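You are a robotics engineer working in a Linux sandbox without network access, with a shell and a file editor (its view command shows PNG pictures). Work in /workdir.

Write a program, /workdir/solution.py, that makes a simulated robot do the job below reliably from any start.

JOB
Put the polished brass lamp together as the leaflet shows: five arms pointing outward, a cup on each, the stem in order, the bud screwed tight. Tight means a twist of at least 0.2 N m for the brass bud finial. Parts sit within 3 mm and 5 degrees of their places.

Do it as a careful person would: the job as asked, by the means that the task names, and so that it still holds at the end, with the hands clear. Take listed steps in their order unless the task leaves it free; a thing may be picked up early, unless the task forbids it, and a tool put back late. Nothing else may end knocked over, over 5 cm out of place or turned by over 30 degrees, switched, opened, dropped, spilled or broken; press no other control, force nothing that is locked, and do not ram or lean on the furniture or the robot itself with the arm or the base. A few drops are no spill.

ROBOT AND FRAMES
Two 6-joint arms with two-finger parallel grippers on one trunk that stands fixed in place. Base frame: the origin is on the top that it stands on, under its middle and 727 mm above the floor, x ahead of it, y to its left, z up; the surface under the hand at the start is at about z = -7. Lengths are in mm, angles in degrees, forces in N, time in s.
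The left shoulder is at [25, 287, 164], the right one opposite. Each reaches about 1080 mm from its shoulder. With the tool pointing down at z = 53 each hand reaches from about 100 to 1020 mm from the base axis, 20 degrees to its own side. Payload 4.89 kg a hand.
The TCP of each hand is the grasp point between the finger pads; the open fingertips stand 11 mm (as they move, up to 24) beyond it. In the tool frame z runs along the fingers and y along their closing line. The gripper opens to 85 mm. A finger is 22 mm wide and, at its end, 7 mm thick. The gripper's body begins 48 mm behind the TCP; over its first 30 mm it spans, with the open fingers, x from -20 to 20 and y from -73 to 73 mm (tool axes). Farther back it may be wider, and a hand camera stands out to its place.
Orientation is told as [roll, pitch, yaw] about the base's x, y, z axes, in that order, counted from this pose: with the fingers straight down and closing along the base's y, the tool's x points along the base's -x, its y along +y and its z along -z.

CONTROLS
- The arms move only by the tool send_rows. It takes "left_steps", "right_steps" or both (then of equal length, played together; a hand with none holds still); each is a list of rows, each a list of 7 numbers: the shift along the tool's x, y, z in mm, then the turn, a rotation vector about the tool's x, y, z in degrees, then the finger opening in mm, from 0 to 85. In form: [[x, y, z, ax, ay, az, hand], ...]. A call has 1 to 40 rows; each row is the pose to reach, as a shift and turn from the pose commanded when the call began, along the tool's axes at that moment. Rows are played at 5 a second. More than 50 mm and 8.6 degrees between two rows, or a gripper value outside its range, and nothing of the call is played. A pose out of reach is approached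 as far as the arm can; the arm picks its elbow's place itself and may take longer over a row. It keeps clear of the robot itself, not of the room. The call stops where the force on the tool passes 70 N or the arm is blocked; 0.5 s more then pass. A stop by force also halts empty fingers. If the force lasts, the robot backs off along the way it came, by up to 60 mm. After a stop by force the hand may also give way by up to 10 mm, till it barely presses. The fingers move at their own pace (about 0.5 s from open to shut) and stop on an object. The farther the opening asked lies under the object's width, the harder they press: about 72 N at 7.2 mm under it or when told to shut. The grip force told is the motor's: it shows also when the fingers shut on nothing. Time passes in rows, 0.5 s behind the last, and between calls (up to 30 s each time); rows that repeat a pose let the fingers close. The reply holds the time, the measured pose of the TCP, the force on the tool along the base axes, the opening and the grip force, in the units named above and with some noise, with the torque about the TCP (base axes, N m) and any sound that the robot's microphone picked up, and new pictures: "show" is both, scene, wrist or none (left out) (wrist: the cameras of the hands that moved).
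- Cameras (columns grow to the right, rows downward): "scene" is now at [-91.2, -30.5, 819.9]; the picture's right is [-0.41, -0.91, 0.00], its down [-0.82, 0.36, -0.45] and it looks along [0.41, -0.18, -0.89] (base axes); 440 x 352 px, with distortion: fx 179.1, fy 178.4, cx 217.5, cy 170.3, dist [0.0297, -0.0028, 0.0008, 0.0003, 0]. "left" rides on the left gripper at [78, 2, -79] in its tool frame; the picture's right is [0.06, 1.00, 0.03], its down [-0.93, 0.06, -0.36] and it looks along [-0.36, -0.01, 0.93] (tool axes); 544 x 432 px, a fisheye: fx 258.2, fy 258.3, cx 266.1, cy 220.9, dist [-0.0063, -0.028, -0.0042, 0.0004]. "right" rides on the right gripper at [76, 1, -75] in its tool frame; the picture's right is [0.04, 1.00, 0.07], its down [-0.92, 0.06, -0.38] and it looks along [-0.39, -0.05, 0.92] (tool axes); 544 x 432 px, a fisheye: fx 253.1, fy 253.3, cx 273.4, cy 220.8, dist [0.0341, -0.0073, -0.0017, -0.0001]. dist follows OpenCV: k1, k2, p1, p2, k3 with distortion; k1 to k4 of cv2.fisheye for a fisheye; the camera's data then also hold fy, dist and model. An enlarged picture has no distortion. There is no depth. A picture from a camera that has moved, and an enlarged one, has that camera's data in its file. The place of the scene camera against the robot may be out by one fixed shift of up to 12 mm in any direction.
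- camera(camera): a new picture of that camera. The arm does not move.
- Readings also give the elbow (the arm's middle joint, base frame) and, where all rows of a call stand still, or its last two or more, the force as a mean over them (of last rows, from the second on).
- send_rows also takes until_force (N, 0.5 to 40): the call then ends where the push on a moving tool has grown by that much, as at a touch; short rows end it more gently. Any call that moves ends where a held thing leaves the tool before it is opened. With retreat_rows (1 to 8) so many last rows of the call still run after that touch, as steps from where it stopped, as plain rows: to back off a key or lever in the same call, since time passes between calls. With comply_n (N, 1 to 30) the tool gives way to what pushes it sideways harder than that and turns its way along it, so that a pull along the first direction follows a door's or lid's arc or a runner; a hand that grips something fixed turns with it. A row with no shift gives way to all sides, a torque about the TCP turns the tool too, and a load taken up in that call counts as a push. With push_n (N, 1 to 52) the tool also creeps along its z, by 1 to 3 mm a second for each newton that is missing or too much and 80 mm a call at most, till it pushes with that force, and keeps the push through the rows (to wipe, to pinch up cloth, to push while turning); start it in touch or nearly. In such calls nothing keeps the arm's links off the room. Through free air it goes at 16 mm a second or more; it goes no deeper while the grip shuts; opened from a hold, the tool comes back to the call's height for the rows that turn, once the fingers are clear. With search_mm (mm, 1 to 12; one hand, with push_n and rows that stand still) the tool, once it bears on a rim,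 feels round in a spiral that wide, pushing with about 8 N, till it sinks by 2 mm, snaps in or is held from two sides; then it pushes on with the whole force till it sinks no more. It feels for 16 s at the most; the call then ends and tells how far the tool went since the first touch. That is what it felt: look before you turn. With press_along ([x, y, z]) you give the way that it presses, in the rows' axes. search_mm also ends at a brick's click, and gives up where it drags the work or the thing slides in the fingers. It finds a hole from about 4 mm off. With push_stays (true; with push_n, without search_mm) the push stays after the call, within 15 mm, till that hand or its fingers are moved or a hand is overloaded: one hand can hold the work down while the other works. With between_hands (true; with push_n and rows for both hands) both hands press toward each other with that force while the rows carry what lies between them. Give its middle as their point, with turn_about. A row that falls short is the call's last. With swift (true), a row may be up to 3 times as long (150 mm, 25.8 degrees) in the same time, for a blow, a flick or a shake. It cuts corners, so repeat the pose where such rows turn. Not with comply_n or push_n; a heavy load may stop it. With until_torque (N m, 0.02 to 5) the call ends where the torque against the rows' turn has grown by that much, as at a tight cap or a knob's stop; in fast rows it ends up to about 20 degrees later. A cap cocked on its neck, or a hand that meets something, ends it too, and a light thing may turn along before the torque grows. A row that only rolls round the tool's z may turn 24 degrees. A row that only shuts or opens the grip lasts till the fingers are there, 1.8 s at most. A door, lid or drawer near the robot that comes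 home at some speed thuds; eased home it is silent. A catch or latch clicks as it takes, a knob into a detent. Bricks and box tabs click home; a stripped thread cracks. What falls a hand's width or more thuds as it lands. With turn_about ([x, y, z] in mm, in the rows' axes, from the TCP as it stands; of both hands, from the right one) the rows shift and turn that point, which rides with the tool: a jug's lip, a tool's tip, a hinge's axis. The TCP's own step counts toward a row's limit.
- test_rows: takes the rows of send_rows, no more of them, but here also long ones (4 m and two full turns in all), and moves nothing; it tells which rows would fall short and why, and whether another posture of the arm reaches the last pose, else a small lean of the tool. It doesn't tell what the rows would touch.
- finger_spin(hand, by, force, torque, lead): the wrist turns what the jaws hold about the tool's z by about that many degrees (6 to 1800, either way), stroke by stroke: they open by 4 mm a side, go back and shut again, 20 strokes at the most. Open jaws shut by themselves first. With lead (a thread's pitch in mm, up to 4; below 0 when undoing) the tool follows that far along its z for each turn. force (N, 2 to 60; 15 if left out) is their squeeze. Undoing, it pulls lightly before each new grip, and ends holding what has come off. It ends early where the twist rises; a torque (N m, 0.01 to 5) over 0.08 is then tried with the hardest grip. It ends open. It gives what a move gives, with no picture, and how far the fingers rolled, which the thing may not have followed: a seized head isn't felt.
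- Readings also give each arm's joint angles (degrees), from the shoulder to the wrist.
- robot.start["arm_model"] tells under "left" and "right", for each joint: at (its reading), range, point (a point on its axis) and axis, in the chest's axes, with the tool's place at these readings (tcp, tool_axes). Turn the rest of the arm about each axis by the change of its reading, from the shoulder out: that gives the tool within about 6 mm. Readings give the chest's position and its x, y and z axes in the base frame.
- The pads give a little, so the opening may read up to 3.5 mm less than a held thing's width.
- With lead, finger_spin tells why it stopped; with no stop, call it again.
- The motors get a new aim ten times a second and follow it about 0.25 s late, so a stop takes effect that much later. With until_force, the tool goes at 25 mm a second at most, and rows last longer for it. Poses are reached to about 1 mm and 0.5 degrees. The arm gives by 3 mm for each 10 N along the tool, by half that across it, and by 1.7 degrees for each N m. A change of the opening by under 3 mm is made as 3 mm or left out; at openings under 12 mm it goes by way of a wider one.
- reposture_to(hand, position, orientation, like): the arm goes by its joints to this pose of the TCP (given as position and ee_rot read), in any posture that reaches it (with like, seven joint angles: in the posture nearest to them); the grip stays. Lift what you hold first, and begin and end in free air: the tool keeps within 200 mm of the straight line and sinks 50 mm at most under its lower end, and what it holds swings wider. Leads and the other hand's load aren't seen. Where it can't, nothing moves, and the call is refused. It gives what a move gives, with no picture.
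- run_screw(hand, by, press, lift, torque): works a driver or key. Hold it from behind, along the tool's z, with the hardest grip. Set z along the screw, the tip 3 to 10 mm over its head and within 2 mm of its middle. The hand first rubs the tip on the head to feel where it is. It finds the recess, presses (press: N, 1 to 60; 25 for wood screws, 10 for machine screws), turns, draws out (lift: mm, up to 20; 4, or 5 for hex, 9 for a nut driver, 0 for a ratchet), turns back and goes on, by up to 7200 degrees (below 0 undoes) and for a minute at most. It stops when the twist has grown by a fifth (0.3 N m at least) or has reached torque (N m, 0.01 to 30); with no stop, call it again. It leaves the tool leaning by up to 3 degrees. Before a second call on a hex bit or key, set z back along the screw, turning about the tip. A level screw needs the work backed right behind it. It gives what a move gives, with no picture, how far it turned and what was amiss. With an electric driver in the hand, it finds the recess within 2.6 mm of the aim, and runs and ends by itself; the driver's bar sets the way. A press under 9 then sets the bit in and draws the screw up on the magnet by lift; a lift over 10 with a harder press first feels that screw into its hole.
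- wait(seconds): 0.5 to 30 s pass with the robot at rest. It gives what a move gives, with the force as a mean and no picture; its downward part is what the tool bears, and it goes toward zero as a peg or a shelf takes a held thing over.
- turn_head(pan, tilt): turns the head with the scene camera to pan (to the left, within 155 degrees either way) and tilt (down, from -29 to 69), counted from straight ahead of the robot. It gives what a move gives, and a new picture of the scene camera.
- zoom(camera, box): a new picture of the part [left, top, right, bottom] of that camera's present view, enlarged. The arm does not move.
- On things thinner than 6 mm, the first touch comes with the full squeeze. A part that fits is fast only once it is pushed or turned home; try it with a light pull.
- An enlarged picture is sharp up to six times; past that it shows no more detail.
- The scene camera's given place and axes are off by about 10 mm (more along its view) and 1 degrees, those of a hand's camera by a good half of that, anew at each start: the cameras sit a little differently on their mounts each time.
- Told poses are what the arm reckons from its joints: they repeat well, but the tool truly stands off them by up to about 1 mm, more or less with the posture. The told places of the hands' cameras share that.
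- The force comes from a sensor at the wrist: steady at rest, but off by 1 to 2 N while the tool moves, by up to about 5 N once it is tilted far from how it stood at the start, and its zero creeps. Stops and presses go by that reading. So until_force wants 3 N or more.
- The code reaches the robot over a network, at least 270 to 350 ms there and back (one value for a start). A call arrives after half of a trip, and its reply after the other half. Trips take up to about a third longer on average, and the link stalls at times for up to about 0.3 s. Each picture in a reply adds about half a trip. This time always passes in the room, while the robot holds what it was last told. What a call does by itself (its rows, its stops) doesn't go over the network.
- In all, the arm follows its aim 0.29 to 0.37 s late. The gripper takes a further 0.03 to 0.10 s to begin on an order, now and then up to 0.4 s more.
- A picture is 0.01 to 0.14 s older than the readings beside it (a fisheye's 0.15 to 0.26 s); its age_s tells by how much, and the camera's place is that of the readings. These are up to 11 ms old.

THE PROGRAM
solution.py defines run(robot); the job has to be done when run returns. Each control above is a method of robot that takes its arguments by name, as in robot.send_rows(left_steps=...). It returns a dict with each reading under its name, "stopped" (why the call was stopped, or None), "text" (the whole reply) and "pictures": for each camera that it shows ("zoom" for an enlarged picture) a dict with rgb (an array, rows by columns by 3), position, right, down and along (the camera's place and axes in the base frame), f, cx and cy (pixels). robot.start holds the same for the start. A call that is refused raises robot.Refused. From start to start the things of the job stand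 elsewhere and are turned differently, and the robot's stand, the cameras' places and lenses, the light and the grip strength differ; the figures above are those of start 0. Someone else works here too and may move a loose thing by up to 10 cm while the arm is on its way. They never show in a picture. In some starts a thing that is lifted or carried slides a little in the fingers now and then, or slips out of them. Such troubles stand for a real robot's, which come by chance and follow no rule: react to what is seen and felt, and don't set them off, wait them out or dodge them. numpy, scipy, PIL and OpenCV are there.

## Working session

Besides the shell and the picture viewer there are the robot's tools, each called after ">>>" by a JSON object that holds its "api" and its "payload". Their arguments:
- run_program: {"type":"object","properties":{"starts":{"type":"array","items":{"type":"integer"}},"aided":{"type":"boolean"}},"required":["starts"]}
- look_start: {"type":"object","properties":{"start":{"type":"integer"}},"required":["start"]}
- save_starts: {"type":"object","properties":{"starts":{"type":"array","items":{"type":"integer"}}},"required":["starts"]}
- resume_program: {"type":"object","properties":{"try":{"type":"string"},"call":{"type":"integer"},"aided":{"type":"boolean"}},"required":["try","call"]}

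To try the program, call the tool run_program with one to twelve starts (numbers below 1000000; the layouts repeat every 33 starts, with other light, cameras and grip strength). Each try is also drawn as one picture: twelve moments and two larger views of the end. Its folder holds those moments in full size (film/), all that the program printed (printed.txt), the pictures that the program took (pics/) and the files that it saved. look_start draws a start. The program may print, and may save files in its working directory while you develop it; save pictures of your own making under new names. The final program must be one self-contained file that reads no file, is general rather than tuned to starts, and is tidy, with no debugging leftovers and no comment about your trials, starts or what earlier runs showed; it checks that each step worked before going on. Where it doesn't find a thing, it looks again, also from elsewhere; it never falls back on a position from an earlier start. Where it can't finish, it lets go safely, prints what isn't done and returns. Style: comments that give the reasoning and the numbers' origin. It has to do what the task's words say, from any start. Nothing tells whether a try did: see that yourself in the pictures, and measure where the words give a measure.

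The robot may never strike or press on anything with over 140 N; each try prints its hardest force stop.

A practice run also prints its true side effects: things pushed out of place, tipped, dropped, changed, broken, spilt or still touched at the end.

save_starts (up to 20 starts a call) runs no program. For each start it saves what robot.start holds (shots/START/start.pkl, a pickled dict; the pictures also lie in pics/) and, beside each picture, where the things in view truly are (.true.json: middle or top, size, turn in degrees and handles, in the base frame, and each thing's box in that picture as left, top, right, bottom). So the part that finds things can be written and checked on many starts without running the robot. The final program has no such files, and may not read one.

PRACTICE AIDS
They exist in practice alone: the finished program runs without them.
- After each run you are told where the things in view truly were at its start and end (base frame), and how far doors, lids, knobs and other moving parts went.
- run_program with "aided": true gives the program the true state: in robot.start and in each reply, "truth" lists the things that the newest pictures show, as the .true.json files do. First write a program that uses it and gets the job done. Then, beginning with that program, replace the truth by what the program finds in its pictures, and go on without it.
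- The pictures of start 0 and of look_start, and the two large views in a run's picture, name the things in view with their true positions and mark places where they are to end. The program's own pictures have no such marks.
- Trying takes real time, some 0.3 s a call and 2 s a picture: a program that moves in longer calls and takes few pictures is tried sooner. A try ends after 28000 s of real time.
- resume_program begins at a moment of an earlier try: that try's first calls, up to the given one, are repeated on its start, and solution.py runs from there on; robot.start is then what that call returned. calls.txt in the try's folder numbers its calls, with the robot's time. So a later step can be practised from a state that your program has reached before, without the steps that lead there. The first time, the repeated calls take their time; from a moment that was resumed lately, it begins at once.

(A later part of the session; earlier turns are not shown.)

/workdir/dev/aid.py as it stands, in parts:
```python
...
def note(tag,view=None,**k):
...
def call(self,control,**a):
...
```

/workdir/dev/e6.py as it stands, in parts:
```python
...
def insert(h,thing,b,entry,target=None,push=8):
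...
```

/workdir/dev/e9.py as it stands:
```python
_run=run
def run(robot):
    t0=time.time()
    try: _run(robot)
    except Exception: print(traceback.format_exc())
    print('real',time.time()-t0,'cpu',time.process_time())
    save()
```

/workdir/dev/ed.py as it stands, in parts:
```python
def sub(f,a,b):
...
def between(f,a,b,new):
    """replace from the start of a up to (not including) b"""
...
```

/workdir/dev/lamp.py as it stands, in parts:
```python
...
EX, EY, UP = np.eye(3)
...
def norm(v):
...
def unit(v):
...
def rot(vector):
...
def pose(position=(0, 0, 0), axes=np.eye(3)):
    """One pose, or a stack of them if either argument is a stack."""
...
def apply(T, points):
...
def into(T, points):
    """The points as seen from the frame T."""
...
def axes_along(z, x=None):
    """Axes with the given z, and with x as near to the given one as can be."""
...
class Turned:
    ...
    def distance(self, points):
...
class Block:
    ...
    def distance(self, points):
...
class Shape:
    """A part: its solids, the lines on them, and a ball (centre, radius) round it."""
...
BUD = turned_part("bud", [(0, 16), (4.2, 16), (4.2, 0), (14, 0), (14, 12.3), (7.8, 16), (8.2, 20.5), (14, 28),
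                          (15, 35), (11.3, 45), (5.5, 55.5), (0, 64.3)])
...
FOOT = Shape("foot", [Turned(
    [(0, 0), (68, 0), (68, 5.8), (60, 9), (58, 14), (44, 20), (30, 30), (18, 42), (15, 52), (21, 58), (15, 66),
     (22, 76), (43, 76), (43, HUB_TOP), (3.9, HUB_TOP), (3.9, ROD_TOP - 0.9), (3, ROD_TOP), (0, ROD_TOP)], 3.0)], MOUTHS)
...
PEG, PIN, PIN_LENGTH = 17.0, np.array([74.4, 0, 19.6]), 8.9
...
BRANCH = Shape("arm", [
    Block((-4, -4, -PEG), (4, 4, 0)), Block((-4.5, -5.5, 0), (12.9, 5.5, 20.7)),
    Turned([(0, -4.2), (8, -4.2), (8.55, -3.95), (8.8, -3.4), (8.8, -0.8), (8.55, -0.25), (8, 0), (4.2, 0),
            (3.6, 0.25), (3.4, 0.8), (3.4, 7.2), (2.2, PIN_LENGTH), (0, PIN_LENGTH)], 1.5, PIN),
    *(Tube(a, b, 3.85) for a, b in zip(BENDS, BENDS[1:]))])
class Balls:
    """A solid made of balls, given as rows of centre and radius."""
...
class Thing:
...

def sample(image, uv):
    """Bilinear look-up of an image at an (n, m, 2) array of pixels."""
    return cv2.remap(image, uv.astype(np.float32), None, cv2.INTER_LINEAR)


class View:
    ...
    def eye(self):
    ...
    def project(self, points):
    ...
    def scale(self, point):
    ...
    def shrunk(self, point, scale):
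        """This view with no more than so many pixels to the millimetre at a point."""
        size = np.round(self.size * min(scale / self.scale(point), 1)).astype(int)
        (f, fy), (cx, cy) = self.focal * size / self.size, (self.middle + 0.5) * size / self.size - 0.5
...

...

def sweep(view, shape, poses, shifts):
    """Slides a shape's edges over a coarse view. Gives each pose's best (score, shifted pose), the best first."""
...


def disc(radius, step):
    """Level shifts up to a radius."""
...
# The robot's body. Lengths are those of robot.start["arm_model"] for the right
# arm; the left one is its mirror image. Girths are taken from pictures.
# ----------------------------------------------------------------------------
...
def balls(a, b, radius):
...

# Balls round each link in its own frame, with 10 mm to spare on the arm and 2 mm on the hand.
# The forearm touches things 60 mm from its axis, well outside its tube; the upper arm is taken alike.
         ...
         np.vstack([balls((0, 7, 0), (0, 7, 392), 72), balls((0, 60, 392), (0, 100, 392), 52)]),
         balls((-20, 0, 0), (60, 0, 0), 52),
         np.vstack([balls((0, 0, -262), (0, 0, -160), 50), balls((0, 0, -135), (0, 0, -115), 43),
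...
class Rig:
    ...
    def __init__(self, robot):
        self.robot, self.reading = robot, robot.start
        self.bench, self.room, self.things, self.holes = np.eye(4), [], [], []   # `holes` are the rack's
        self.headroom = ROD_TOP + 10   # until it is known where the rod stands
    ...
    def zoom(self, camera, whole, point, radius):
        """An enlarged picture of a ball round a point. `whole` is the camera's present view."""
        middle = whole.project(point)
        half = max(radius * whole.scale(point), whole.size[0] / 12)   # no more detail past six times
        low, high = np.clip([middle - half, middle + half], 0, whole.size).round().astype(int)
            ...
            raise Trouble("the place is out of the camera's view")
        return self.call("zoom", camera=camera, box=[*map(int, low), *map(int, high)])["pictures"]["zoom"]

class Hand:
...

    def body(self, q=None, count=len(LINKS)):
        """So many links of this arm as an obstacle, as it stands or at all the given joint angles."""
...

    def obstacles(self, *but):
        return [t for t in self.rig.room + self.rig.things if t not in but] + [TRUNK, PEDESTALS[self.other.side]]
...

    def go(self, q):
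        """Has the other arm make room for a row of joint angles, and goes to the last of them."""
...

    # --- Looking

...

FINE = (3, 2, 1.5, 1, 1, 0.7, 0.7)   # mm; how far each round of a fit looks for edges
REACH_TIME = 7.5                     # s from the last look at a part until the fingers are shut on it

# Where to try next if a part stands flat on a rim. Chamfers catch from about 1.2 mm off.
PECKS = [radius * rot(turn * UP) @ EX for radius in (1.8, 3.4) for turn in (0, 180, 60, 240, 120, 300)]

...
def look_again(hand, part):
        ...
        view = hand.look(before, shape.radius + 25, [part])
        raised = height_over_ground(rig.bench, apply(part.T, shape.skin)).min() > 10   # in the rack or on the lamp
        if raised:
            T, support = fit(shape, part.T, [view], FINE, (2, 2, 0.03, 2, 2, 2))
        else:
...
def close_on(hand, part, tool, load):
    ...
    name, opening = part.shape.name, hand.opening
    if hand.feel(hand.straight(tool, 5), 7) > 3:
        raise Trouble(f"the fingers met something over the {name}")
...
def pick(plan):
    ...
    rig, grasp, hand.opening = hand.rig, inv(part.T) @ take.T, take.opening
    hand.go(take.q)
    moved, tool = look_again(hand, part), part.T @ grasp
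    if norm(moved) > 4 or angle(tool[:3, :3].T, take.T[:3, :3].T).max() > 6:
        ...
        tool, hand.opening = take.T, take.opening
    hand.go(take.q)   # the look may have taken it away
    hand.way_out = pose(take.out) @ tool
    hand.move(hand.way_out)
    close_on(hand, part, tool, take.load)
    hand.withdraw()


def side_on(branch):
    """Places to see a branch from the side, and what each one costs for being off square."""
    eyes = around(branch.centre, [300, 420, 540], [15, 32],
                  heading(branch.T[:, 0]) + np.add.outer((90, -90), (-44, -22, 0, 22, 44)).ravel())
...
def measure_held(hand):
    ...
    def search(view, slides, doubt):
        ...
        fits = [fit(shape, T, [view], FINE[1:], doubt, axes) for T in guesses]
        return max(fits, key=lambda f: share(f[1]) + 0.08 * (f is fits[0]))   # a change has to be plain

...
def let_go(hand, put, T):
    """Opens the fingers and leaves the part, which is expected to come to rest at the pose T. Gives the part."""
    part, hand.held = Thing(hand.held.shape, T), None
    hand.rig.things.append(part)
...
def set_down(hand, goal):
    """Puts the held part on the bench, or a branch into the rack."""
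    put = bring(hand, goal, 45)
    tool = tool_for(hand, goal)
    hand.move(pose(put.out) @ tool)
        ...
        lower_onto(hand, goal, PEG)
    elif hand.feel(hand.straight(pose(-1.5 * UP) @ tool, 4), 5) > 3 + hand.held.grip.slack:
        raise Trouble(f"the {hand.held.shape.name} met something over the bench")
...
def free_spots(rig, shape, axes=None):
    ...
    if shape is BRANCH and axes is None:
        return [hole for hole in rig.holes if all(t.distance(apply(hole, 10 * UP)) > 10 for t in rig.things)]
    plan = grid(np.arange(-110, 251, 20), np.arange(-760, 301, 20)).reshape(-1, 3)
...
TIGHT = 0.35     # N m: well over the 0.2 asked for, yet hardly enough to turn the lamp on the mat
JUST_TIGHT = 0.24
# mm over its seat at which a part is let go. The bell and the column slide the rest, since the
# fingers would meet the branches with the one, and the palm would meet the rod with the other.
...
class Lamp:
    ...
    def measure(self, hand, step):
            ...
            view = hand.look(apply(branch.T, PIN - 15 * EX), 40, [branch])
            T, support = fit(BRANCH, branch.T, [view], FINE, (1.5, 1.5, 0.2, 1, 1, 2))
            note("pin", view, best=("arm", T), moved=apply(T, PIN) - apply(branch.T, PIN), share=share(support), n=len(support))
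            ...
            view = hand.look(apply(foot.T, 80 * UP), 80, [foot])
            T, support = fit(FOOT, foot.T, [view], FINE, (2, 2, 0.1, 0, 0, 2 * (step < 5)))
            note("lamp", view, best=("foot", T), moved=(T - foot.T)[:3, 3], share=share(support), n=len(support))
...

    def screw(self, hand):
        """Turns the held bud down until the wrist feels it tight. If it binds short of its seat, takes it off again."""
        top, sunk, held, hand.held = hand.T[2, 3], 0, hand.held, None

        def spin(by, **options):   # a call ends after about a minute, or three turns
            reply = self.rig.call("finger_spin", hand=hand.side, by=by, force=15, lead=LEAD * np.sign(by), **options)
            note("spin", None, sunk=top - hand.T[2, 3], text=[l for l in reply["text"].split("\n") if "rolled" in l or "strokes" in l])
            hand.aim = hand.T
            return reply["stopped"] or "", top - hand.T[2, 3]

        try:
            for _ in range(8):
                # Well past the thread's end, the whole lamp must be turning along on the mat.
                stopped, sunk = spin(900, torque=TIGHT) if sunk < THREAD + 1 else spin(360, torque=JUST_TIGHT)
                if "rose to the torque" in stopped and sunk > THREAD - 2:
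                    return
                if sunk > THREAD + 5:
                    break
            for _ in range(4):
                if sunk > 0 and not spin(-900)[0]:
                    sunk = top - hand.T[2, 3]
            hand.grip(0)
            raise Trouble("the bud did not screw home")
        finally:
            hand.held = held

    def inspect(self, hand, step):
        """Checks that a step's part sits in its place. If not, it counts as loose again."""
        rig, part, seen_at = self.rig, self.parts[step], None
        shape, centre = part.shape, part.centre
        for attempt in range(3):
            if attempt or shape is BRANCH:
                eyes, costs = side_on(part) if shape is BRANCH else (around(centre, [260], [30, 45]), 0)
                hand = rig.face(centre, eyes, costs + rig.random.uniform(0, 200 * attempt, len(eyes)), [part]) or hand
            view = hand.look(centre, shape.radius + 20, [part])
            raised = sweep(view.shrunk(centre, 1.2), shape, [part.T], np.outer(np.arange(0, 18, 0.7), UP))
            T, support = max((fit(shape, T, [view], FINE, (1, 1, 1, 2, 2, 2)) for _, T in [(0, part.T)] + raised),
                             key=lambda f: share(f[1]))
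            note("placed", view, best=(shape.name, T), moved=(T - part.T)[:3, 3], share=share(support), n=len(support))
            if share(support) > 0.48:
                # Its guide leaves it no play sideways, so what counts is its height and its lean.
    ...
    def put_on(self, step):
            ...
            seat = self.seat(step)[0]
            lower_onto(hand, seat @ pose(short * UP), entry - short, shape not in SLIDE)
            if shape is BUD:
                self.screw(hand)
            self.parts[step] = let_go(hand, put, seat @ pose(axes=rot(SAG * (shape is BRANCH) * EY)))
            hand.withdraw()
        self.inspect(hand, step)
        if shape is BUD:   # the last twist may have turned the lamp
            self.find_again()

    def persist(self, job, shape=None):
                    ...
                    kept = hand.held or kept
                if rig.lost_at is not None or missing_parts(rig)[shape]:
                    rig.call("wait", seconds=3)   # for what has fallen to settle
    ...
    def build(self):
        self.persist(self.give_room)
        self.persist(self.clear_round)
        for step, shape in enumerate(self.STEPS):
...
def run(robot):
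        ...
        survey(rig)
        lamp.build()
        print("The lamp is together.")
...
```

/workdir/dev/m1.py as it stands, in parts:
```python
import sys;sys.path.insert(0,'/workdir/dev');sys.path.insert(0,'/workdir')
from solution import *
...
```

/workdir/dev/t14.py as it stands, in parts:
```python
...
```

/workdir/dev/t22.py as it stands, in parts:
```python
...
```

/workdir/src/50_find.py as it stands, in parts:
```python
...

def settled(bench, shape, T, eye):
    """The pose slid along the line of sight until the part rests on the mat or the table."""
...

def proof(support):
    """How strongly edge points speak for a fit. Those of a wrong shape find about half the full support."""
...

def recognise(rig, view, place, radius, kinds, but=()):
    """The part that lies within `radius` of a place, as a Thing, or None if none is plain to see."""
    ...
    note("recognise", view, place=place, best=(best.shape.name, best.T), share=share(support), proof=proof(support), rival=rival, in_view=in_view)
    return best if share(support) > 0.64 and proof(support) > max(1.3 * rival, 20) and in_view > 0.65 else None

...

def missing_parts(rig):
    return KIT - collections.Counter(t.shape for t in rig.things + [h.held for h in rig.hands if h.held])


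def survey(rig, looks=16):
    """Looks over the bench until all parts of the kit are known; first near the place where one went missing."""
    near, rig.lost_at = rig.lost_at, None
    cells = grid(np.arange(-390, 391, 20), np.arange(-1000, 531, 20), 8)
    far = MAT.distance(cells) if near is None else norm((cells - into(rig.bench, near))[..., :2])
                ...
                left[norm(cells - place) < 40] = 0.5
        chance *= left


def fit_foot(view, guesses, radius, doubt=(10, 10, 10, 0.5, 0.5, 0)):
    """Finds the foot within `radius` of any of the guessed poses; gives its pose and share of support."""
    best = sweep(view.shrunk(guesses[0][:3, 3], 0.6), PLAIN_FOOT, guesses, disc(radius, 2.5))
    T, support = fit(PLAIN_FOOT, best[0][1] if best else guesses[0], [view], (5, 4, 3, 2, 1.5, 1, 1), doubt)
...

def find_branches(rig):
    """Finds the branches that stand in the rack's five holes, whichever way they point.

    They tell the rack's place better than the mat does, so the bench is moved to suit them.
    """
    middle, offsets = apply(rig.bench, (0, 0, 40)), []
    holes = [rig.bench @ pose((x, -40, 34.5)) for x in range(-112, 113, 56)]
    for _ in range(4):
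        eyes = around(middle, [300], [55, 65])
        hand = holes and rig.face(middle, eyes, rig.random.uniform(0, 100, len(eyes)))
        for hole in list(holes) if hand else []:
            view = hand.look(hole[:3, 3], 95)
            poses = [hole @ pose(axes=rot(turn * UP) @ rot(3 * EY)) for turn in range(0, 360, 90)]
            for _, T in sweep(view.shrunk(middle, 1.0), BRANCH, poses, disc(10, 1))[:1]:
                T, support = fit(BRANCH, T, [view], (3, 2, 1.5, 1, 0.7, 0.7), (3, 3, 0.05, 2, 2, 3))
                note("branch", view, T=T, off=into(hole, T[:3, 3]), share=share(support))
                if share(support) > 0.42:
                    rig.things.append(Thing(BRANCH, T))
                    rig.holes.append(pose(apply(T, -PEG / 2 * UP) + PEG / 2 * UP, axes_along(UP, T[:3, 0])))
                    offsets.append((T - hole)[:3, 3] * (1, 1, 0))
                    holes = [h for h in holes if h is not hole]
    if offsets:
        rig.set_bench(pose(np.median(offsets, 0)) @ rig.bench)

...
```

```bash
cd /workdir && grep -v -E "glint|whole|recognise" runs/021_start53/notes.txt | grep -A12 "fingers met something" | cut -c1-200; awk '$2>1405 && $2<1452' runs/021_start53/calls.txt | tr '\n' ';'; echo; cd dev; python3 t22.py 021_start53 365; cd ..; grep -v -E "glint|whole|recognise" runs/021_start63/notes.txt | grep -B16 -A8 "ball does not go" | cut -c1-170; python3 dev/stats.py again,held,side,lamp,pin,placed 021; python3 dev/t23.py 021
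```

```text
Trouble: the fingers met something over the cup.
386 1514s pick side=right part=cup T=[211.5 411.6 28.9 t166.4 h93.8] out=[21.04 -2.15 87.48] cost=469 pitch=65
387 1536s again best=cup [207.2 391.9 5.5 t63.4 h119.0] moved=[-0.30 -0.22 -0.01] share=0.874 in_view=1
388 1546s gripped gap=39.6 F=[0.20 -0.30 1.60] off=[-0.33 0.20 -2.80]
389 1558s held best=cup [576.5 -53.2 86.5 t0.8 h99.9] moved=[0.25 0.28 -0.59] turn=[0.01 0.82 0.03] share=0.846 gap=[39.60]
390 1572s pick side=right part=cup T=[575.2 -52.6 31.5 t180.0 h90.0] out=[0.00 0.00 90.00] cost=46.2 pitch=0
391 1577s again best=cup [576.5 -52.0 -4.5 t0.0 h0.0] moved=[1.33 0.52 0.02] share=0.883 in_view=1
392 1586s gripped gap=39.6 F=[0.40 0.60 1.50] off=[0.43 0.08 0.40]
393 1599s held best=cup [399.5 -0.1 165.4 t1.0 h-99.6] moved=[0.43 0.13 -0.43] turn=[0.44 0.09 -0.00] share=0.789 gap=[39.60]
394 1599s pin best=arm [335.2 -39.1 103.0 t1.7 h29.8] moved=[1.19 -2.04 -0.16] share=0.701 n=117
395 1605s peck height=-1.09 entry=8.9 offset=[0.00 0.00 0.00] F=[1.50 1.40 6.10] at=[0.75 0.09]
396 1611s placed best=cup [400.6 -2.1 121.0 t2.1 h29.8] moved=[0.38 -0.27 0.63] share=0.833 n=185
Trouble: no loose cup can be found.
592 1405.7 s send_rows;593 1406.0 s camera;594 1409.9 s send_rows;595 1415.9 s send_rows;596 1416.2 s zoom;597 1419.0 s send_rows;598 1420.3 s send_rows;599 1424.8 s send_rows;600 1429.6 s send_rows;601 1433.3 s wait;602 1438.9 s send_rows;603 1441.6 s send_rows;604 1443.4 s send_rows;605 1447.3 s send_rows;606 1450.2 s send_rows;607 1450.5 s camera;
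365 again [207.94 403.7   11.31] 118.9 63.4 {'centre': [207.0, 404.0, 12.0], 'yaw': -69.0, 'tilt': 63}
113 518s gripped gap=37.6 F=[-0.60 -1.10 1.50] off=[0.48 0.33 -0.79]
114 533s held best=ball [223.8 -141.8 305.4 t1.1 h152.9] moved=[-0.24 -0.02 1.34] turn=[-0.12 1.29 0.09] share=0.761 gap=[37.20]
115 533s lamp best=foot [223.4 -141.0 0.5 t0.0 h-36.9] moved=[-0.73 0.23 -0.02] share=0.775 n=323
116 547s peck height=5.04 entry=143 offset=[0.00 0.00 0.00] F=[0.20 0.50 0.30] at=[0.12 -0.34]
117 552s peck height=5.14 entry=143 offset=[0.64 -0.48 -0.00] F=[-1.80 0.50 2.70] at=[-0.02 -0.06]
118 556s peck height=5.05 entry=143 offset=[0.06 -0.32 -0.00] F=[-1.30 0.60 2.50] at=[0.56 -0.02]
119 561s peck height=5.25 entry=143 offset=[-0.48 -0.07 -0.00] F=[-0.10 1.00 2.90] at=[0.20 -0.27]
120 566s peck height=5.15 entry=143 offset=[-0.54 0.53 -0.00] F=[-1.70 -3.30 2.30] at=[0.16 -0.57]
121 570s peck height=5.04 entry=143 offset=[-0.82 -0.01 -0.00] F=[-1.80 -0.70 2.40] at=[0.24 0.16]
122 575s peck height=5.35 entry=143 offset=[-1.38 -0.22 -0.00] F=[1.80 -2.70 2.10] at=[0.60 0.18]
123 580s peck height=4.95 entry=143 offset=[-1.04 -0.72 -0.00] F=[-0.80 0.00 2.80] at=[0.26 0.68]
124 584s peck height=5.14 entry=143 offset=[-0.64 0.48 0.00] F=[-0.30 -0.10 2.60] at=[-0.24 0.08]
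125 589s peck height=5.07 entry=143 offset=[0.74 0.31 0.00] F=[-1.30 0.40 2.60] at=[-0.72 0.24]
126 593s peck height=5.34 entry=143 offset=[0.16 0.49 0.00] F=[-1.60 -2.20 2.60] at=[0.16 0.17]
127 598s peck height=5.05 entry=143 offset=[-0.19 0.00 0.00] F=[-1.50 0.70 2.10] at=[0.51 0.45]
128 603s peck height=5.14 entry=143 offset=[-0.73 0.26 0.00] F=[-1.00 0.60 1.80] at=[0.05 0.30]
Trouble: the ball does not go down to its seat.
129 617s held best=ball [223.6 -140.2 299.5 t0.6 h103.2] moved=[3.69 -0.07 3.33] turn=[0.02 -0.30 -0.01] share=0.808 gap=[37.20]
130 619s held best=ball [223.5 -139.8 304.1 t1.3 h133.1] moved=[0.38 -0.25 0.04] turn=[-0.21 1.34 0.17] share=0.801 gap=[37.20]
131 619s lamp best=foot [223.1 -139.4 0.5 t0.0 h-36.9] moved=[-0.28 1.63 -0.01] share=0.764 n=324
132 633s peck height=0.0204 entry=143 offset=[0.00 0.00 0.00] F=[-1.70 1.70 11.70] at=[-0.11 -0.05]
133 644s placed best=ball [223.1 -139.1 124.3 t0.6 h-36.9] moved=[-0.06 0.27 -0.23] share=0.794 n=72
134 644s pick side=right part=column T=[248.9 -382.0 63.4 t160.0 h32.9] out=[0.00 0.00 90.00] cost=198 pitch=-20
135 654s again best=column [246.2 -383.3 0.6 t0.0 h0.0] moved=[0.21 0.63 -0.01] share=0.854 in_view=1
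136 664s gripped gap=30 F=[0.50 0.10 0.00] off=[-0.33 0.02 -0.31]
again arm 45 med 0.68 low 0.13(1,021/71:104) 0.14(1,021/71:106) | moved med 0.7 2.3(021/71:106) 2.3(021/39:97)
again ball 12 med 0.87 low 0.79(1,021/44:52) 0.81(1,021/63:112) | moved med 0.6 1.6(021/55:115) 1.2(021/39:56)
again bell 9 med 0.87 low 0.79(1,021/53:140) 0.84(1,021/44:48) | moved med 0.6 2.0(021/53:140) 1.1(021/55:106)
again bowl 8 med 0.78 low 0.73(1,021/53:167) 0.75(1,021/71:159) | moved med 0.6 1.4(021/55:143) 1.0(021/63:143)
again bud 22 med 0.83 low 0.02(1,021/70:47) 0.03(1,021/70:45) | moved med 0.6 3.4(021/70:137) 1.3(021/55:159)
again collar 9 med 0.88 low 0.83(1,021/53:174) 0.85(1,021/55:151) | moved med 0.7 2.7(021/53:174) 2.4(021/44:139)
again column 10 med 0.80 low 0.04(1,021/55:124) 0.04(1,021/55:122) | moved med 0.7 1.2(021/70:116) 1.1(021/53:158)
again cup 44 med 0.87 low 0.04(1,021/44:194) 0.04(1,021/44:192) | moved med 0.8 2.8(021/55:56) 2.4(021/55:208)
held arm 50 med 0.56 low 0.18(0,021/39:81) 0.26(0,021/39:83) | moved med 0.6 3.1(021/39:81) 2.9(021/39:71)
held ball 13 med 0.84 low 0.76(0,021/63:114) 0.80(0,021/63:130) | moved med 0.7 5.0(021/63:129) 1.4(021/63:114)
held bell 9 med 0.79 low 0.71(0,021/71:131) 0.73(0,021/55:108) | moved med 0.5 1.6(021/63:106) 0.7(021/39:107)
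held bowl 8 med 0.78 low 0.70(0,021/70:125) 0.73(0,021/71:161) | moved med 0.7 1.3(021/39:129) 1.1(021/44:134)
held bud 18 med 0.78 low 0.69(0,021/39:143) 0.72(0,021/70:142) | moved med 0.7 1.3(021/55:165) 1.3(021/55:54)
held collar 8 med 0.81 low 0.77(0,021/53:178) 0.79(0,021/63:152) | moved med 0.4 1.3(021/71:172) 1.1(021/39:136)
held column 9 med 0.85 low 0.78(0,021/71:147) 0.81(0,021/55:138) | moved med 0.8 7.1(021/37:109) 1.3(021/39:122)
held cup 45 med 0.77 low 0.19(0,021/55:59) 0.23(0,021/55:58) | moved med 0.7 18.2(021/55:58) 2.4(021/37:174)
lamp foot 90 med 0.78 low 0.59(162,021/44:95) 0.62(203,021/53:128) | moved med 0.5 1.6(021/63:131) 1.5(021/55:98)
pin arm 38 med 0.73 low 0.14(81,021/55:191) 0.17(84,021/55:225) | moved med 1.2 3.2(021/55:211) 2.4(021/55:177)
placed arm 40 med 0.72 low 0.53(146,021/39:103) 0.57(157,021/39:95) | moved med 1.3 2.1(021/39:66) 2.1(021/53:122)
placed ball 8 med 0.86 low 0.76(71,021/53:156) 0.78(74,021/71:143) | moved med 0.5 1.1(021/71:143) 0.8(021/53:156)
placed bell 8 med 0.77 low 0.72(132,021/53:145) 0.73(130,021/71:134) | moved med 0.5 0.8(021/55:113) 0.8(021/44:115)
placed bowl 8 med 0.79 low 0.76(223,021/63:148) 0.77(217,021/37:121) | moved med 0.5 1.0(021/70:128) 0.6(021/44:137)
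placed bud 7 med 0.79 low 0.72(111,021/71:185) 0.76(108,021/53:191) | moved med 0.7 0.9(021/37:141) 0.8(021/39:153)
placed collar 8 med 0.83 low 0.77(83,021/53:181) 0.78(81,021/55:157) | moved med 0.5 1.1(021/70:135) 0.9(021/55:157)
placed column 8 med 0.82 low 0.78(136,021/71:157) 0.79(167,021/53:165) | moved med 0.8 1.6(021/71:157) 1.2(021/37:113)
placed cup 34 med 0.85 low 0.69(201,021/70:188) 0.70(181,021/55:230) | moved med 0.5 1.5(021/39:183) 1.3(021/39:168)
side arm 47 med 0.69 low 0.53(175,021/39:91) 0.54(160,021/39:99) | moved med 1.1 2.7(021/39:80) 2.6(021/55:72)
again arm 45 med [ 0.1 -0.4 -0.8  0. ] sd [1.3 4.1 0.8] [  6.  -20.4  -3.4  -6.8] 021_start71:106 [  4.8 -20.2  -2.1  -8.4] 021_start71:104
again ball 12 med [-0.2  0.2  0.1  0. ] sd [0.5 0.6 0.3] [ 0.5 -1.  -0.   0. ] 021_start39:56 [ 0.6 -0.8 -0.3  0. ] 021_start44:52
again bell 9 med [0.3 0.2 0.1 0. ] sd [0.6 0.5 0.3] [-0.9 -1.3 -0.3  0. ] 021_start44:100 [-0.5  0.6  0.1  0. ] 021_start37:87
again bowl 8 med [ 0.2 -0.3  0.3  0. ] sd [0.5 0.5 0.3] [-0.8 -1.1  0.7  0. ] 021_start55:143 [-0.3 -0.8 -0.4  0. ] 021_start44:132
again bud 1 med [ 0.9 -0.2  1.2  0. ] sd [0. 0. 0.] [ 0.9 -0.2  1.2  0. ] 021_start37:130
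again collar 9 med [-0.1  0.3  0.4  0. ] sd [0.7 0.4 0.3] [-1.6  0.1  0.7  0. ] 021_start55:151 [ 0.5 -0.4 -0.   0. ] 021_start39:134
again column 8 med [ 0.1 -0.4  0.2 -0. ] sd [0.3 0.6 0.3] [-0.3  0.7  0.2 -0.1] 021_start37:107 [ 0.1 -1.2  0.7  0. ] 021_start55:136
again cup 42 med [ 0.4 -0.2  0.1  0. ] sd [0.6 3.1 0.4] [  2.5 -19.9   0.1  -0. ] 021_start55:215 [-0.2 -1.9 -0.3 -0.6] 021_start55:217
held arm 50 med [-0.  -0.3 -1.  -0.1] sd [0.4 0.5 0.6] [-0.4  0.4  0.7 -0.1] 021_start53:127 [ 0.4  0.3 -2.3 -0. ] 021_start37:82
held ball 13 med [ 0.2 -0.   0.1 -0.5] sd [0.5 0.5 0.5] [-0.7  0.2  1.1 -0.6] 021_start44:119 [ 1.3  0.4 -0.4 -0.6] 021_start63:129
held bell 9 med [-0.2 -0.1  0.3 -0.2] sd [0.6 0.4 0.5] [ 0.5  0.8 -0.4 -0.2] 021_start71:131 [ 0.4  0.3  1.3 -0.2] 021_start37:89
held bowl 8 med [-0.2  0.  -0.2 -0.5] sd [0.8 0.5 0.3] [ 1.3 -0.9  0.3 -0.1] 021_start39:129 [ 0.8  0.1 -0.5 -0.3] 021_start71:161
held bud 1 med [-0.5  0.2 -2.  -0.3] sd [0. 0. 0.] [-0.5  0.2 -2.  -0.3] 021_start37:132
held collar 8 med [-0.  -0.1  0.1 -0.2] sd [0.5 0.4 0.3] [ 1.   0.4 -0.  -0.1] 021_start37:125 [ 0.9 -0.3  0.6 -0.4] 021_start39:136
held column 9 med [-0.  -0.1  0.1 -0.2] sd [0.6 0.5 0.3] [ 0.7 -0.9  0.1 -0.2] 021_start39:122 [ -1.    0.    0.1 178. ] 021_start70:118
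held cup 45 med [-0.2 -0.4  0.2  0.4] sd [2.7 1.3 2.6] [ 12.6   5.5 -12.   -2.3] 021_start55:59 [ 12.4   4.4 -12.3 -15.2] 021_start55:58
placed arm 40 med [-0.2  0.1 -0.6 -0.3] sd [0.6 0.7 0.4] [-1.5 -1.3 -0.9 -0.5] 021_start63:102 [ 1.3  1.3 -0.4 -0.3] 021_start55:68
placed ball 8 med [ 0.4  0.1  0.7 -0.7] sd [0.6 0.4 0.3] [-0.8  0.7  0.9 -0.7] 021_start37:105 [-0.4  0.2  1.  -0.6] 021_start70:114
placed bell 8 med [-0.1 -0.4  0.5 -0.3] sd [0.6 0.6 0.3] [ 0.6  0.8  0.  -0.3] 021_start53:145 [ 0.8 -1.   0.7 -0.3] 021_start55:113
placed bowl 8 med [ 0.  -0.1 -0.  -0.3] sd [0.4 0.7 0.5] [ 0.3  1.2 -0.4 -0.2] 021_start53:172 [-0.  -1.3  0.4 -0.6] 021_start55:149
placed bud 1 med [ 0.1  1.   2.  -0.2] sd [0. 0. 0.] [ 0.1  1.   2.  -0.2] 021_start37:141
placed collar 8 med [ 0.1 -0.1  0.4 -0.3] sd [0.6 0.8 0.3] [ 0.1  1.4  0.2 -0.3] 021_start37:128 [-0.  -1.5  0.7 -0.5] 021_start55:157
placed column 8 med [-0.1 -0.  -0.1 -0.2] sd [0.5 0.7 0.6] [ 0.1 -1.6  0.5 -0.3] 021_start55:141 [ 0.5 -0.1 -1.5 -0.2] 021_start71:157
placed cup 34 med [ 0.4 -0.3 -0.1  0.2] sd [0.6 0.7 0.4] [ 1.1 -1.8  0.3  1. ] 021_start55:230 [0.7 1.3 0.  0.2] 021_start37:149
```

```bash
cd /workdir && sed -n '56,63p' runs/021_start55/notes.txt | cut -c1-200; grep -E "^(21[4-9]|220) " runs/021_start55/notes.txt | cut -c1-200; grep -E "^(79|8[0-5]) " runs/021_start39/notes.txt | cut -c1-200; python3 dev/t14.py 021_start55 56 58 59; cd dev; python3 t22.py 021_start55 56 58 59 215
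```

```text
55 195s pick side=right part=cup T=[43.1 84.4 21.6 t140.0 h-75.0] out=[0.00 0.00 90.00] cost=268 pitch=None
56 229s again best=cup [57.8 82.5 0.8 t62.7 h154.4] moved=[1.72 2.23 0.19] share=0.715 in_view=1
57 237s gripped gap=21.6 F=[0.80 0.80 10.10] off=[1.08 -0.27 -2.25]
58 248s held best=cup [344.3 -263.0 85.1 t81.2 h-117.8] moved=[-9.67 0.54 15.40] turn=[-0.08 66.81 0.18] share=0.23 gap=[21.60]
59 253s held best=cup [343.6 -258.3 100.0 t63.3 h-164.0] moved=[-0.17 0.17 -0.23] turn=[0.19 1.05 0.12] share=0.193 gap=[21.60]
60 268s pick side=right part=arm T=[224.5 116.1 63.9 t153.8 h102.8] out=[0.00 0.00 75.00] cost=320 pitch=-24
61 278s again best=arm [225.4 106.1 35.3 t3.7 h101.3] moved=[-0.18 0.10 -0.00] share=0.624 in_view=0.988
62 286s gripped gap=12.1 F=[-0.20 0.30 0.60] off=[-0.04 0.12 -0.17]
214 1404s pick side=right part=cup T=[322.6 -261.5 33.9 t172.4 h-171.5] out=[0.00 0.00 90.00] cost=158 pitch=55
215 1410s again best=cup [343.0 -259.0 10.0 t63.0 h152.9] moved=[-0.18 0.05 0.16] share=0.0423 in_view=1
216 1410s recognise place=[331.66 -260.11 15.76] best=cup [342.9 -270.4 10.6 t63.8 h-97.1] share=0.747 proof=52.9 rival=0 in_view=1
217 1414s again best=cup [343.0 -270.4 10.5 t63.6 h-97.2] moved=[0.05 0.01 -0.02] share=0.794 in_view=1
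218 1414s speed v=[0.01 0.00 -0.00]
219 1425s gripped gap=39.6 F=[0.20 0.90 -1.20] off=[0.31 0.07 -0.15]
220 1434s held best=cup [476.3 -67.8 79.3 t0.8 h159.9] moved=[-1.19 -0.00 0.27] turn=[0.38 -0.11 0.54] share=0.868 gap=[39.60]
79 333s gripped gap=12 F=[-2.70 1.00 2.30] off=[-0.38 0.31 0.18]
80 350s side best=arm [458.9 443.7 142.5 t3.2 h-10.0] moved=[1.01 0.04 -2.56] turn=[-0.06 -3.17 0.15] share=0.657 n=177
81 350s held best=arm [458.4 443.8 143.9 t3.2 h-10.2] moved=[1.14 0.01 2.84] turn=[0.07 -3.22 0.29] share=0.182 gap=[12.00]
82 355s side best=arm [459.6 443.0 142.6 t0.4 h-9.6] moved=[0.37 -0.01 -1.37] turn=[-0.14 0.23 0.05] share=0.662 n=176
83 355s held best=arm [459.1 442.4 144.0 t0.6 h-9.4] moved=[-0.07 0.46 -0.17] turn=[-0.47 0.24 -0.00] share=0.262 gap=[12.00]
84 355s lamp best=foot [429.1 448.2 1.7 t0.0 h-9.3] moved=[-0.42 -0.33 0.09] share=0.768 n=366
85 361s peck height=16.1 entry=17 offset=[0.00 0.00 0.00] F=[0.50 -0.90 -0.10] at=[-0.09 -0.31]
56 again [46.42 80.83  6.81] 154.4 62.7 {'centre': [47.0, 81.0, 7.0], 'yaw': 93.0, 'tilt': 62}
58 held [ 332.05 -259.13   87.07] -117.8 81.2 {'centre': [328.0, -264.0, 104.0], 'yaw': 81.0, 'tilt': 66}
59 held [ 332.06 -259.87  105.81] -164.0 63.3 {'centre': [333.0, -275.0, 116.0], 'yaw': 81.0, 'tilt': 61}
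215 again [ 331.48 -260.07   15.93] 152.9 63.0 {'centre': [334.0, -280.0, 16.0], 'yaw': 65.0, 'tilt': 63}
```

View /workdir/pics/m0.png

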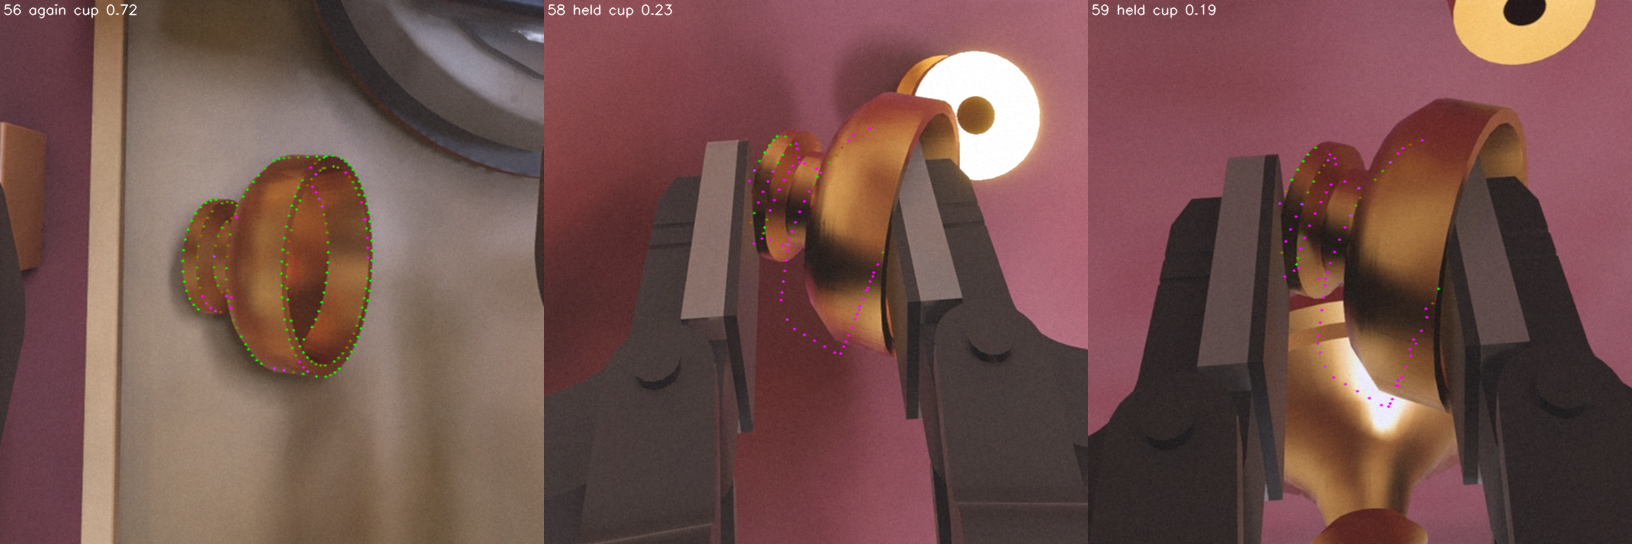

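```bash
cd /workdir && cp -r src pics/src_021 && cat dev/ed.py && cat > /tmp/p1.py <<'E'
import sys;sys.path.insert(0,'/workdir/dev')
from ed import *
# A. body
between(3,"# Balls round each link in its own frame","         balls((-20, 0, 0), (60, 0, 0), 52),","""# Balls round each link in its own frame, with 5 to 10 mm to spare on the arm and 2 mm on the hand.
# The arm's girths are those at which it touches things, which is well outside its tubes and hubs.
LINKS = [np.vstack([balls((0, 10, -10), (0, 133, 0), 85)]),
         np.vstack([balls((0, 136, 30), (0, 136, 55), 90), balls((0, 138, 110), (0, 138, 340), 60),
                    balls((0, 115, 406), (0, 155, 406), 95)]),
         np.vstack([balls((0, 15, 0), (0, 15, 30), 88), balls((0, 7, 70), (0, 7, 392), 72),
                    balls((0, 60, 392), (0, 100, 392), 52)]),
""")
sub(3,"LINKS = [np.vstack([balls((0, 10, -10), (0, 133, 0), 85)]),","LINKS = [balls((0, 10, 0), (0, 133, 0), 85),")
sub(3," Girths are taken from pictures.","")
between(4,"    def body(self, q=None","    def obstacles(",'''    def body(self, q=None, count=len(LINKS), load=None):
        """So many links of this arm as an obstacle, as it stands or at all the given joint angles."""
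        load = load or self.held
        links = self.links(self.q if q is None else q, self.opening, [np.r_[load.centre, load.shape.radius]] if load else [])
        return Thing(Shape("robot arm", [Balls(np.concatenate(links[:count], -2).reshape(-1, 4))]), margin=8)

''')
between(4,"    def go(self, q):","    # --- Looking",'''    def go(self, q, load=None):
        """Has the other arm make room for a row of joint angles and any load to come, and goes to the last of them."""
        work = [q[0], q[len(q) // 2], q[-1]]
        try:
            self.other.park(self.body(np.array([*np.linspace(self.q, q[-1], 6)[1:-1], *work]), load=load).shape, 35)
        except NoWay:   # then this arm has to go round it
            self.other.park(self.body(np.array(work), load=load).shape, 35)
        self.travel(q[-1])

''')
sub(4,"self.bench, self.room, self.things, self.holes = np.eye(4), [], [], []","self.bench, self.room, self.things, self.holes = np.eye(4), [], [], {}")
between(4,"        middle = whole.project(point)\n","        return self.call(\"zoom\"",'''        middle = np.clip(whole.project(point), 0, whole.size)
        half = max(radius * whole.scale(point), whole.size[0] / 12)   # no more detail past six times
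        low, high = np.clip([middle - half, middle + half], 0, whole.size).round().astype(int)
''')
sub(2,"        size = np.round(self.size * min(scale / self.scale(point), 1)).astype(int)","        size = np.round(self.size * np.clip(scale / self.scale(point), 0.03, 1)).astype(int)")
sub(2,'''def disc(radius, step):''','''def refit(shape, T, view, shifts, doubt):
    """Fits a shape from a pose and from the best of its shifted ones. Gives the better fit."""
    guesses = [T] + [shifted for _, shifted in sweep(view.shrunk(apply(T, shape.centre), 1.2), shape, [T], shifts)]
    return max((fit(shape, guess, [view], FINE, doubt) for guess in guesses), key=lambda f: share(f[1]))


def disc(radius, step):''')
s=open('/workdir/src/50_find.py').read();a=s.index("def proof(");b=s.index("def recognise(");moved=s[a:b];sub(5,moved,"")
sub(2,"def sweep(",moved+"def sweep(")
sub(6,"FINE = (3, 2, 1.5, 1, 1, 0.7, 0.7)   # mm; how far each round of a fit looks for edges\nREACH_TIME = 7.5                     # s","REACH_TIME = 7.5   # s")
sub(2,"\n\ndef sample(","\nFINE = (3, 2, 1.5, 1, 1, 0.7, 0.7)   # mm; how far each round of a fit looks for edges\n\n\ndef sample(")
# C. recognition
sub(5,'''    return best if share(support) > 0.64 and proof(support) > max(1.3 * rival, 20) and in_view > 0.65 else None''',
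'''    lead = 2 if abs(unit(view.eye - best.centre) @ best.axis) > 0.96 else 1.3   # end on, all turned parts are mere rings
    return best if share(support) > 0.64 and proof(support) > max(lead * rival, 20) and in_view > 0.65 else None''')
sub(5,'''def settled(bench''','''def on_ground(bench, part):
    """Whether a part rests on the bench, and not in the rack or on the lamp."""
    return height_over_ground(bench, apply(part.T, part.shape.skin)).min() < 10


def settled(bench''')
sub(5,'''def missing_parts(rig):
    return KIT - collections.Counter(t.shape for t in rig.things + [h.held for h in rig.hands if h.held])
''','''def known_parts(rig):
    return collections.Counter(t.shape for t in rig.things + [h.held for h in rig.hands] if t and t.shape in KIT)


def missing_parts(rig):
    return KIT - known_parts(rig)
''')
sub(5,'''    near, rig.lost_at = rig.lost_at, None
''','''    find_branches(rig)
    near, rig.lost_at = rig.lost_at, None
''')
sub(5,'''        chance *= left
''','''        chance *= left
        surplus = known_parts(rig) - KIT   # then one of that kind was mistaken: all get another look
        for part in [t for t in rig.things if t.shape in surplus and on_ground(rig.bench, t)]:
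            rig.things.remove(part)
            chance[norm(cells - part.centre) < 40] = 3
''')
between(5,"    middle, offsets = apply(rig.bench, (0, 0, 40)), []","    if offsets:",'''    middle, offsets = apply(rig.bench, (0, 0, 40)), []
    for _ in range(2 if rig.holes else 4):
        eyes = around(middle, [300], [55, 65])
        hand = missing_parts(rig)[BRANCH] and rig.face(middle, eyes, rig.random.uniform(0, 100, len(eyes)))
        for x in range(-112, 113, 56) if hand else []:
            hole = rig.bench @ pose((x, -40, 34.5))
            if not is_empty(rig, hole):
                continue
            view = hand.look(hole[:3, 3], 95)
            poses = [hole @ pose(axes=rot(turn * UP) @ rot(3 * EY)) for turn in range(0, 360, 90)]
            for _, T in sweep(view.shrunk(middle, 1.0), BRANCH, poses, disc(10, 1))[:1]:
                T, support = fit(BRANCH, T, [view], FINE, (3, 3, 0.05, 2, 2, 3))
                note("branch", view, T=T, off=into(hole, T[:3, 3]), share=share(support))
                if share(support) > 0.42:
                    rig.things.append(Thing(BRANCH, T))
                    rig.holes[x] = pose(apply(T, -PEG / 2 * UP) + PEG / 2 * UP, axes_along(UP, T[:3, 0]))
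                    offsets.append((T - hole)[:3, 3] * (1, 1, 0))
''')
sub(5,"def find_branches(rig):",'''def is_empty(rig, hole):
    return all(t.distance(apply(hole, 10 * UP)) > 10 for t in rig.things)


def find_branches(rig):''')
sub(6,"[hole for hole in rig.holes if all(t.distance(apply(hole, 10 * UP)) > 10 for t in rig.things)]","[hole for hole in rig.holes.values() if is_empty(rig, hole)]")
# E F G
sub(6,"Chamfers catch from about 1.2 mm off.\nPECKS = [radius * rot(turn * UP) @ EX for radius in (1.8, 3.4) for turn in (0, 180, 60, 240, 120, 300)]",
"Chamfers catch from about 1 mm off.\nPECKS = [radius * rot((first + turn) * UP) @ EX for radius, first in ((1, 0), (2, 30), (3.3, 0))\n         for turn in (0, 180, 60, 240, 120, 300)]")
sub(6,'''        raised = height_over_ground(rig.bench, apply(part.T, shape.skin)).min() > 10   # in the rack or on the lamp
        if raised:
            T, support = fit(shape, part.T, [view], FINE, (2, 2, 0.03, 2, 2, 2))''','''        raised = not on_ground(rig.bench, part)
        if raised:
            T, support = refit(shape, part.T, view, disc(6, 0.8), (2, 2, 0.03, 2, 2, 2))''')
sub(6,"    if hand.feel(hand.straight(tool, 5), 7) > 3:","    if hand.feel(hand.straight(tool, 5), 7) > 4.5:   # short by less, the pads still get a hold")
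sub(6,"    hand.go(take.q)\n","    hand.go(take.q, take.load)\n")
sub(6,"    hand.go(take.q)   # the look","    hand.go(take.q, take.load)   # the look")
sub(6,'''    close_on(hand, part, tool, take.load)
    hand.withdraw()''','''    try:
        close_on(hand, part, tool, take.load)
    except Trouble:
        if on_ground(rig.bench, part):   # it has been moved, or was taken for another part
            rig.lose(part)
        raise
    hand.withdraw()''')
sub(6,'''        return max(fits, key=lambda f: share(f[1]) + 0.08 * (f is fits[0]))   # a change has to be plain''',
'''        best = max(fits, key=lambda f: share(f[1]))
        return best if share(best[1]) > max(share(fits[0][1]) + 0.08, 0.4) else fits[0]   # a change has to be plain''')
sub(6,"hand.feel(hand.straight(pose(-1.5 * UP) @ tool, 4), 5) > 3 + hand.held.grip.slack:","hand.feel(hand.straight(pose(-slack * UP) @ tool, 4), 5) > 2 * slack:")
sub(6,'''    put = bring(hand, goal, 45)
    tool = tool_for(hand, goal)''','''    put = bring(hand, goal, 45)
    tool, slack = tool_for(hand, goal), hand.held.grip.slack''')
sub(6,"    part, hand.held = Thing(hand.held.shape, T), None","    part, hand.held = Thing(put.load.shape, T), None")
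# D
sub(7,"fit(BRANCH, branch.T, [view], FINE, (1.5, 1.5, 0.2, 1, 1, 2))","refit(BRANCH, branch.T, view, disc(9, 0.8), (1.5, 1.5, 0.2, 1, 1, 2))")
sub(7,"fit(FOOT, foot.T, [view], FINE, (2, 2, 0.1, 0, 0, 2 * (step < 5)))","refit(FOOT, foot.T, view, disc(6, 0.8), (2, 2, 0.1, 0, 0, 2 * (step < 5)))")
between(7,"            raised = sweep(view.shrunk(centre, 1.2)",'            note("placed"',"            T, support = refit(shape, part.T, view, np.outer(np.arange(0, 18, 0.7), UP), (1, 1, 1, 2, 2, 2))\n")
# B
between(7,"    def screw(self, hand):","    def inspect(",'''    def screw(self, hand):
        """Turns the held bud down until the wrist feels it tight. If that fails, takes it off again."""
        top, sunk, bud = hand.T[:3, 3], 0, hand.held
        hand.held, hand.opening = None, bud.grip.opening

        def spin(way, **options):   # a call ends after about a minute, so each asks for no more than 2.5 turns
            reply = self.rig.call("finger_spin", hand=hand.side, by=way * 900, force=15, lead=way * LEAD, **options)
            note("spin", None, sunk=top[2] - hand.T[2, 3], off=hand.T[:2, 3] - top[:2], rolled=reply["fingers rolled"], gap=hand.read("finger_gap"))
            hand.aim = hand.T
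            return reply["stopped"] or "", sunk + way * LEAD * abs(reply["fingers rolled"]) / 360

        def take_place():   # the tool creeps up or down with each stroke, and must stay on the bud's widest ring
            hand.move(pose(top - (np.clip(sunk, 0, THREAD) + 3) * UP, axes_along(-UP, hand.aim[:3, 0])))

        def pressed_twist():   # if the whole lamp turns along, a push of 20 N holds it on the mat
            hand.grip(0)
            stopped = hand.send([hand.aim @ pose(axes=rot(max(turn, 0) * UP)) for turn in range(-16, 62, 2)],
                                push_n=20, until_torque=TIGHT)
            note("twist", None, stopped=stopped, M=hand.read("wrist_torque"), F=hand.read("ft_force"))
            hand.aim = hand.T
            hand.grip(bud.grip.opening)
            return "torque" in (stopped or "")

        try:
            for _ in range(4):
                stopped, sunk = spin(1, torque=TIGHT)
                take_place()
                if "rose to the torque" in stopped or stopped and sunk > THREAD:
                    break
            if sunk > THREAD - 2 and ("rose to the torque" in stopped or pressed_twist()):
                return
            for _ in range(5):
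                stopped, sunk = spin(-1)
                if hand.read("finger_gap") < bud.grip.width + 2:   # it ends holding what has come off
                    break
                take_place()
            hand.grip(0)
            raise Trouble("the bud did not screw home")
        finally:
            hand.held = bud

''')
sub(7,"JUST_TIGHT = 0.24\n","")
sub(7,'''            lower_onto(hand, seat @ pose(short * UP), entry - short, shape not in SLIDE)
''','''            try:
                lower_onto(hand, seat @ pose(short * UP), entry - short, shape not in SLIDE)
            except Trouble:
                if hand.held or shape is BUD:   # else it slipped out over its guide, and may well have slid home
                    raise
''')
sub(7,'''        self.inspect(hand, step)
        if shape is BUD:   # the last twist may have turned the lamp
            self.find_again()
''','''        if shape is BUD:   # its turns and its twist have shown that it is home, but may have moved the lamp
            self.find_again()
        else:
            self.inspect(hand, step)
''')
sub(7,"                if rig.lost_at is not None or missing_parts(rig)[shape]:","                if rig.lost_at is not None or missing_parts(rig)[shape] and not self.loose(shape):")
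sub(7,'''        self.persist(self.give_room)
''','''        self.persist(partial(survey, self.rig, 24))
        self.persist(self.give_room)
''')
sub(7,'''        find_branches(rig)
        survey(rig)
        lamp.build()''','''        lamp.build()''')
E
python3 /tmp/p1.py && sh build.sh dev/aid.py dev/e9.py && cat dev/m3.py && grep lifted runs/021_start39/notes.txt; grep -l find_mat dev/t*.py
```

```text
def sub(f,a,b):
    f='/workdir/src/'+{'0':'00_head','1':'10_shapes','2':'20_vision','3':'30_body','4':'40_rig','5':'50_find','6':'60_work','7':'70_lamp'}[str(f)]+'.py'
    s=open(f).read(); assert s.count(a)==1,(f,a,s.count(a)); open(f,'w').write(s.replace(a,b))
def between(f,a,b,new):
    """replace from the start of a up to (not including) b"""
    f='/workdir/src/'+{'0':'00_head','1':'10_shapes','2':'20_vision','3':'30_body','4':'40_rig','5':'50_find','6':'60_work','7':'70_lamp'}[str(f)]+'.py'
    s=open(f).read(); assert s.count(a)==1,(f,a,s.count(a)); i=s.index(a); j=s.index(b,i+1) if b else len(s); open(f,'w').write(s[:i]+new+s[j:])
# kinematic mock of the whole build with perfect perception
from replay import *
import lamp as M
_route=Hand.route;_c=M.close_on
class Stop(Exception): pass
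def run1(n,verbose=False):
    rig=rig_true(n);m=rig.robot;ev=[]
    for s in KIT-collections.Counter(t.shape for t in rig.things):
        spot=free_spots(rig,s,rot(88*EX) if s is BUD else None)[3];rig.things.append(Thing(s,pose(spot[:3,3],rot(n*77.*UP)@spot[:3,:3])))
    def route(h,goal):
        try: return _route(h,goal)
        except NoWay:
            ev.append(str((h.side,h.q.astype(int).tolist(),why(h,h.q),goal.astype(int).tolist(),why(h,goal),'other',h.other.q.astype(int).tolist())));dump(rig,n)
            if sum(e[0]=='(' for e in ev)>1: raise Stop
            raise
    Hand.route=route
    def nt(tag,view=None,**k):
        if tag=='pick': ev.append(k['side'][0]+k['part'][:5]+'%d'%(180-angle(k['T'][:3,2],UP)+.5)+('!%d'%k['cost'] if k['cost']>600 else '')+'!ROUGH'*(k['pitch'] is None))
        if tag=='lifted': ev.append('FOOT')
    def mh(h):
        if h.held.shape is BRANCH:
            t=Thing(BRANCH,h.T@h.held.T)
            if not rig.face(t.centre,*side_on(t),hands=[h.other],beside=True): ev.append('NOSIDE')
        return 0
    def insp(s,h,step):
        p=s.parts[step]
        if p.shape is BRANCH and not rig.face(p.centre,*side_on(p),[p]): ev.append('NOINSP')
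    rig.holes=[pose(t.T[:3,3],axes_along(UP,t.T[:3,0])) for t in rig.things if t.shape is BRANCH]
    def pr(s):
        ev.append('<'+s[9:]+'>');dump(rig,n)
        if sum(e[0]=='<' for e in ev)>1: raise Stop
    M.note=nt;M.look_again=lambda h,p:np.zeros(3);M.measure_held=mh;M.print=pr
    def co(hand,part,tool,load): m.width=load.grip.width;_c(hand,part,tool,load)
    M.close_on=co;M.lower_onto=lambda h,seat,e,r:h.move(tool_for(h,seat))
    Lamp.measure=lambda *a:None;Lamp.screw=lambda *a:None;Lamp.inspect=insp;Lamp.find_again=lambda s:ev.append(str(into(rig.bench,s.foot.T[:3,3])[:2].round()))
    t0=time.time();L=Lamp(rig,rig.foot)
    try: L.build();L.stand_back();r='ok'
    except (Trouble,Stop) as e: r='FAIL'
    picks=len([e for e in ev if e[0] in 'lr'])
    print(n,r,picks,'%.0fs'%(time.time()-t0),' '.join(ev if verbose or r!='ok' or picks>21 else [e for e in ev if e[0] not in 'lr' or '!' in e]),flush=True)
for n in sys.argv[2:]: run1(int(n),sys.argv[1]=='v')
53 142s lifted F=[-0.10 0.10 -22.20] z=4.96
dev/t10.py
```

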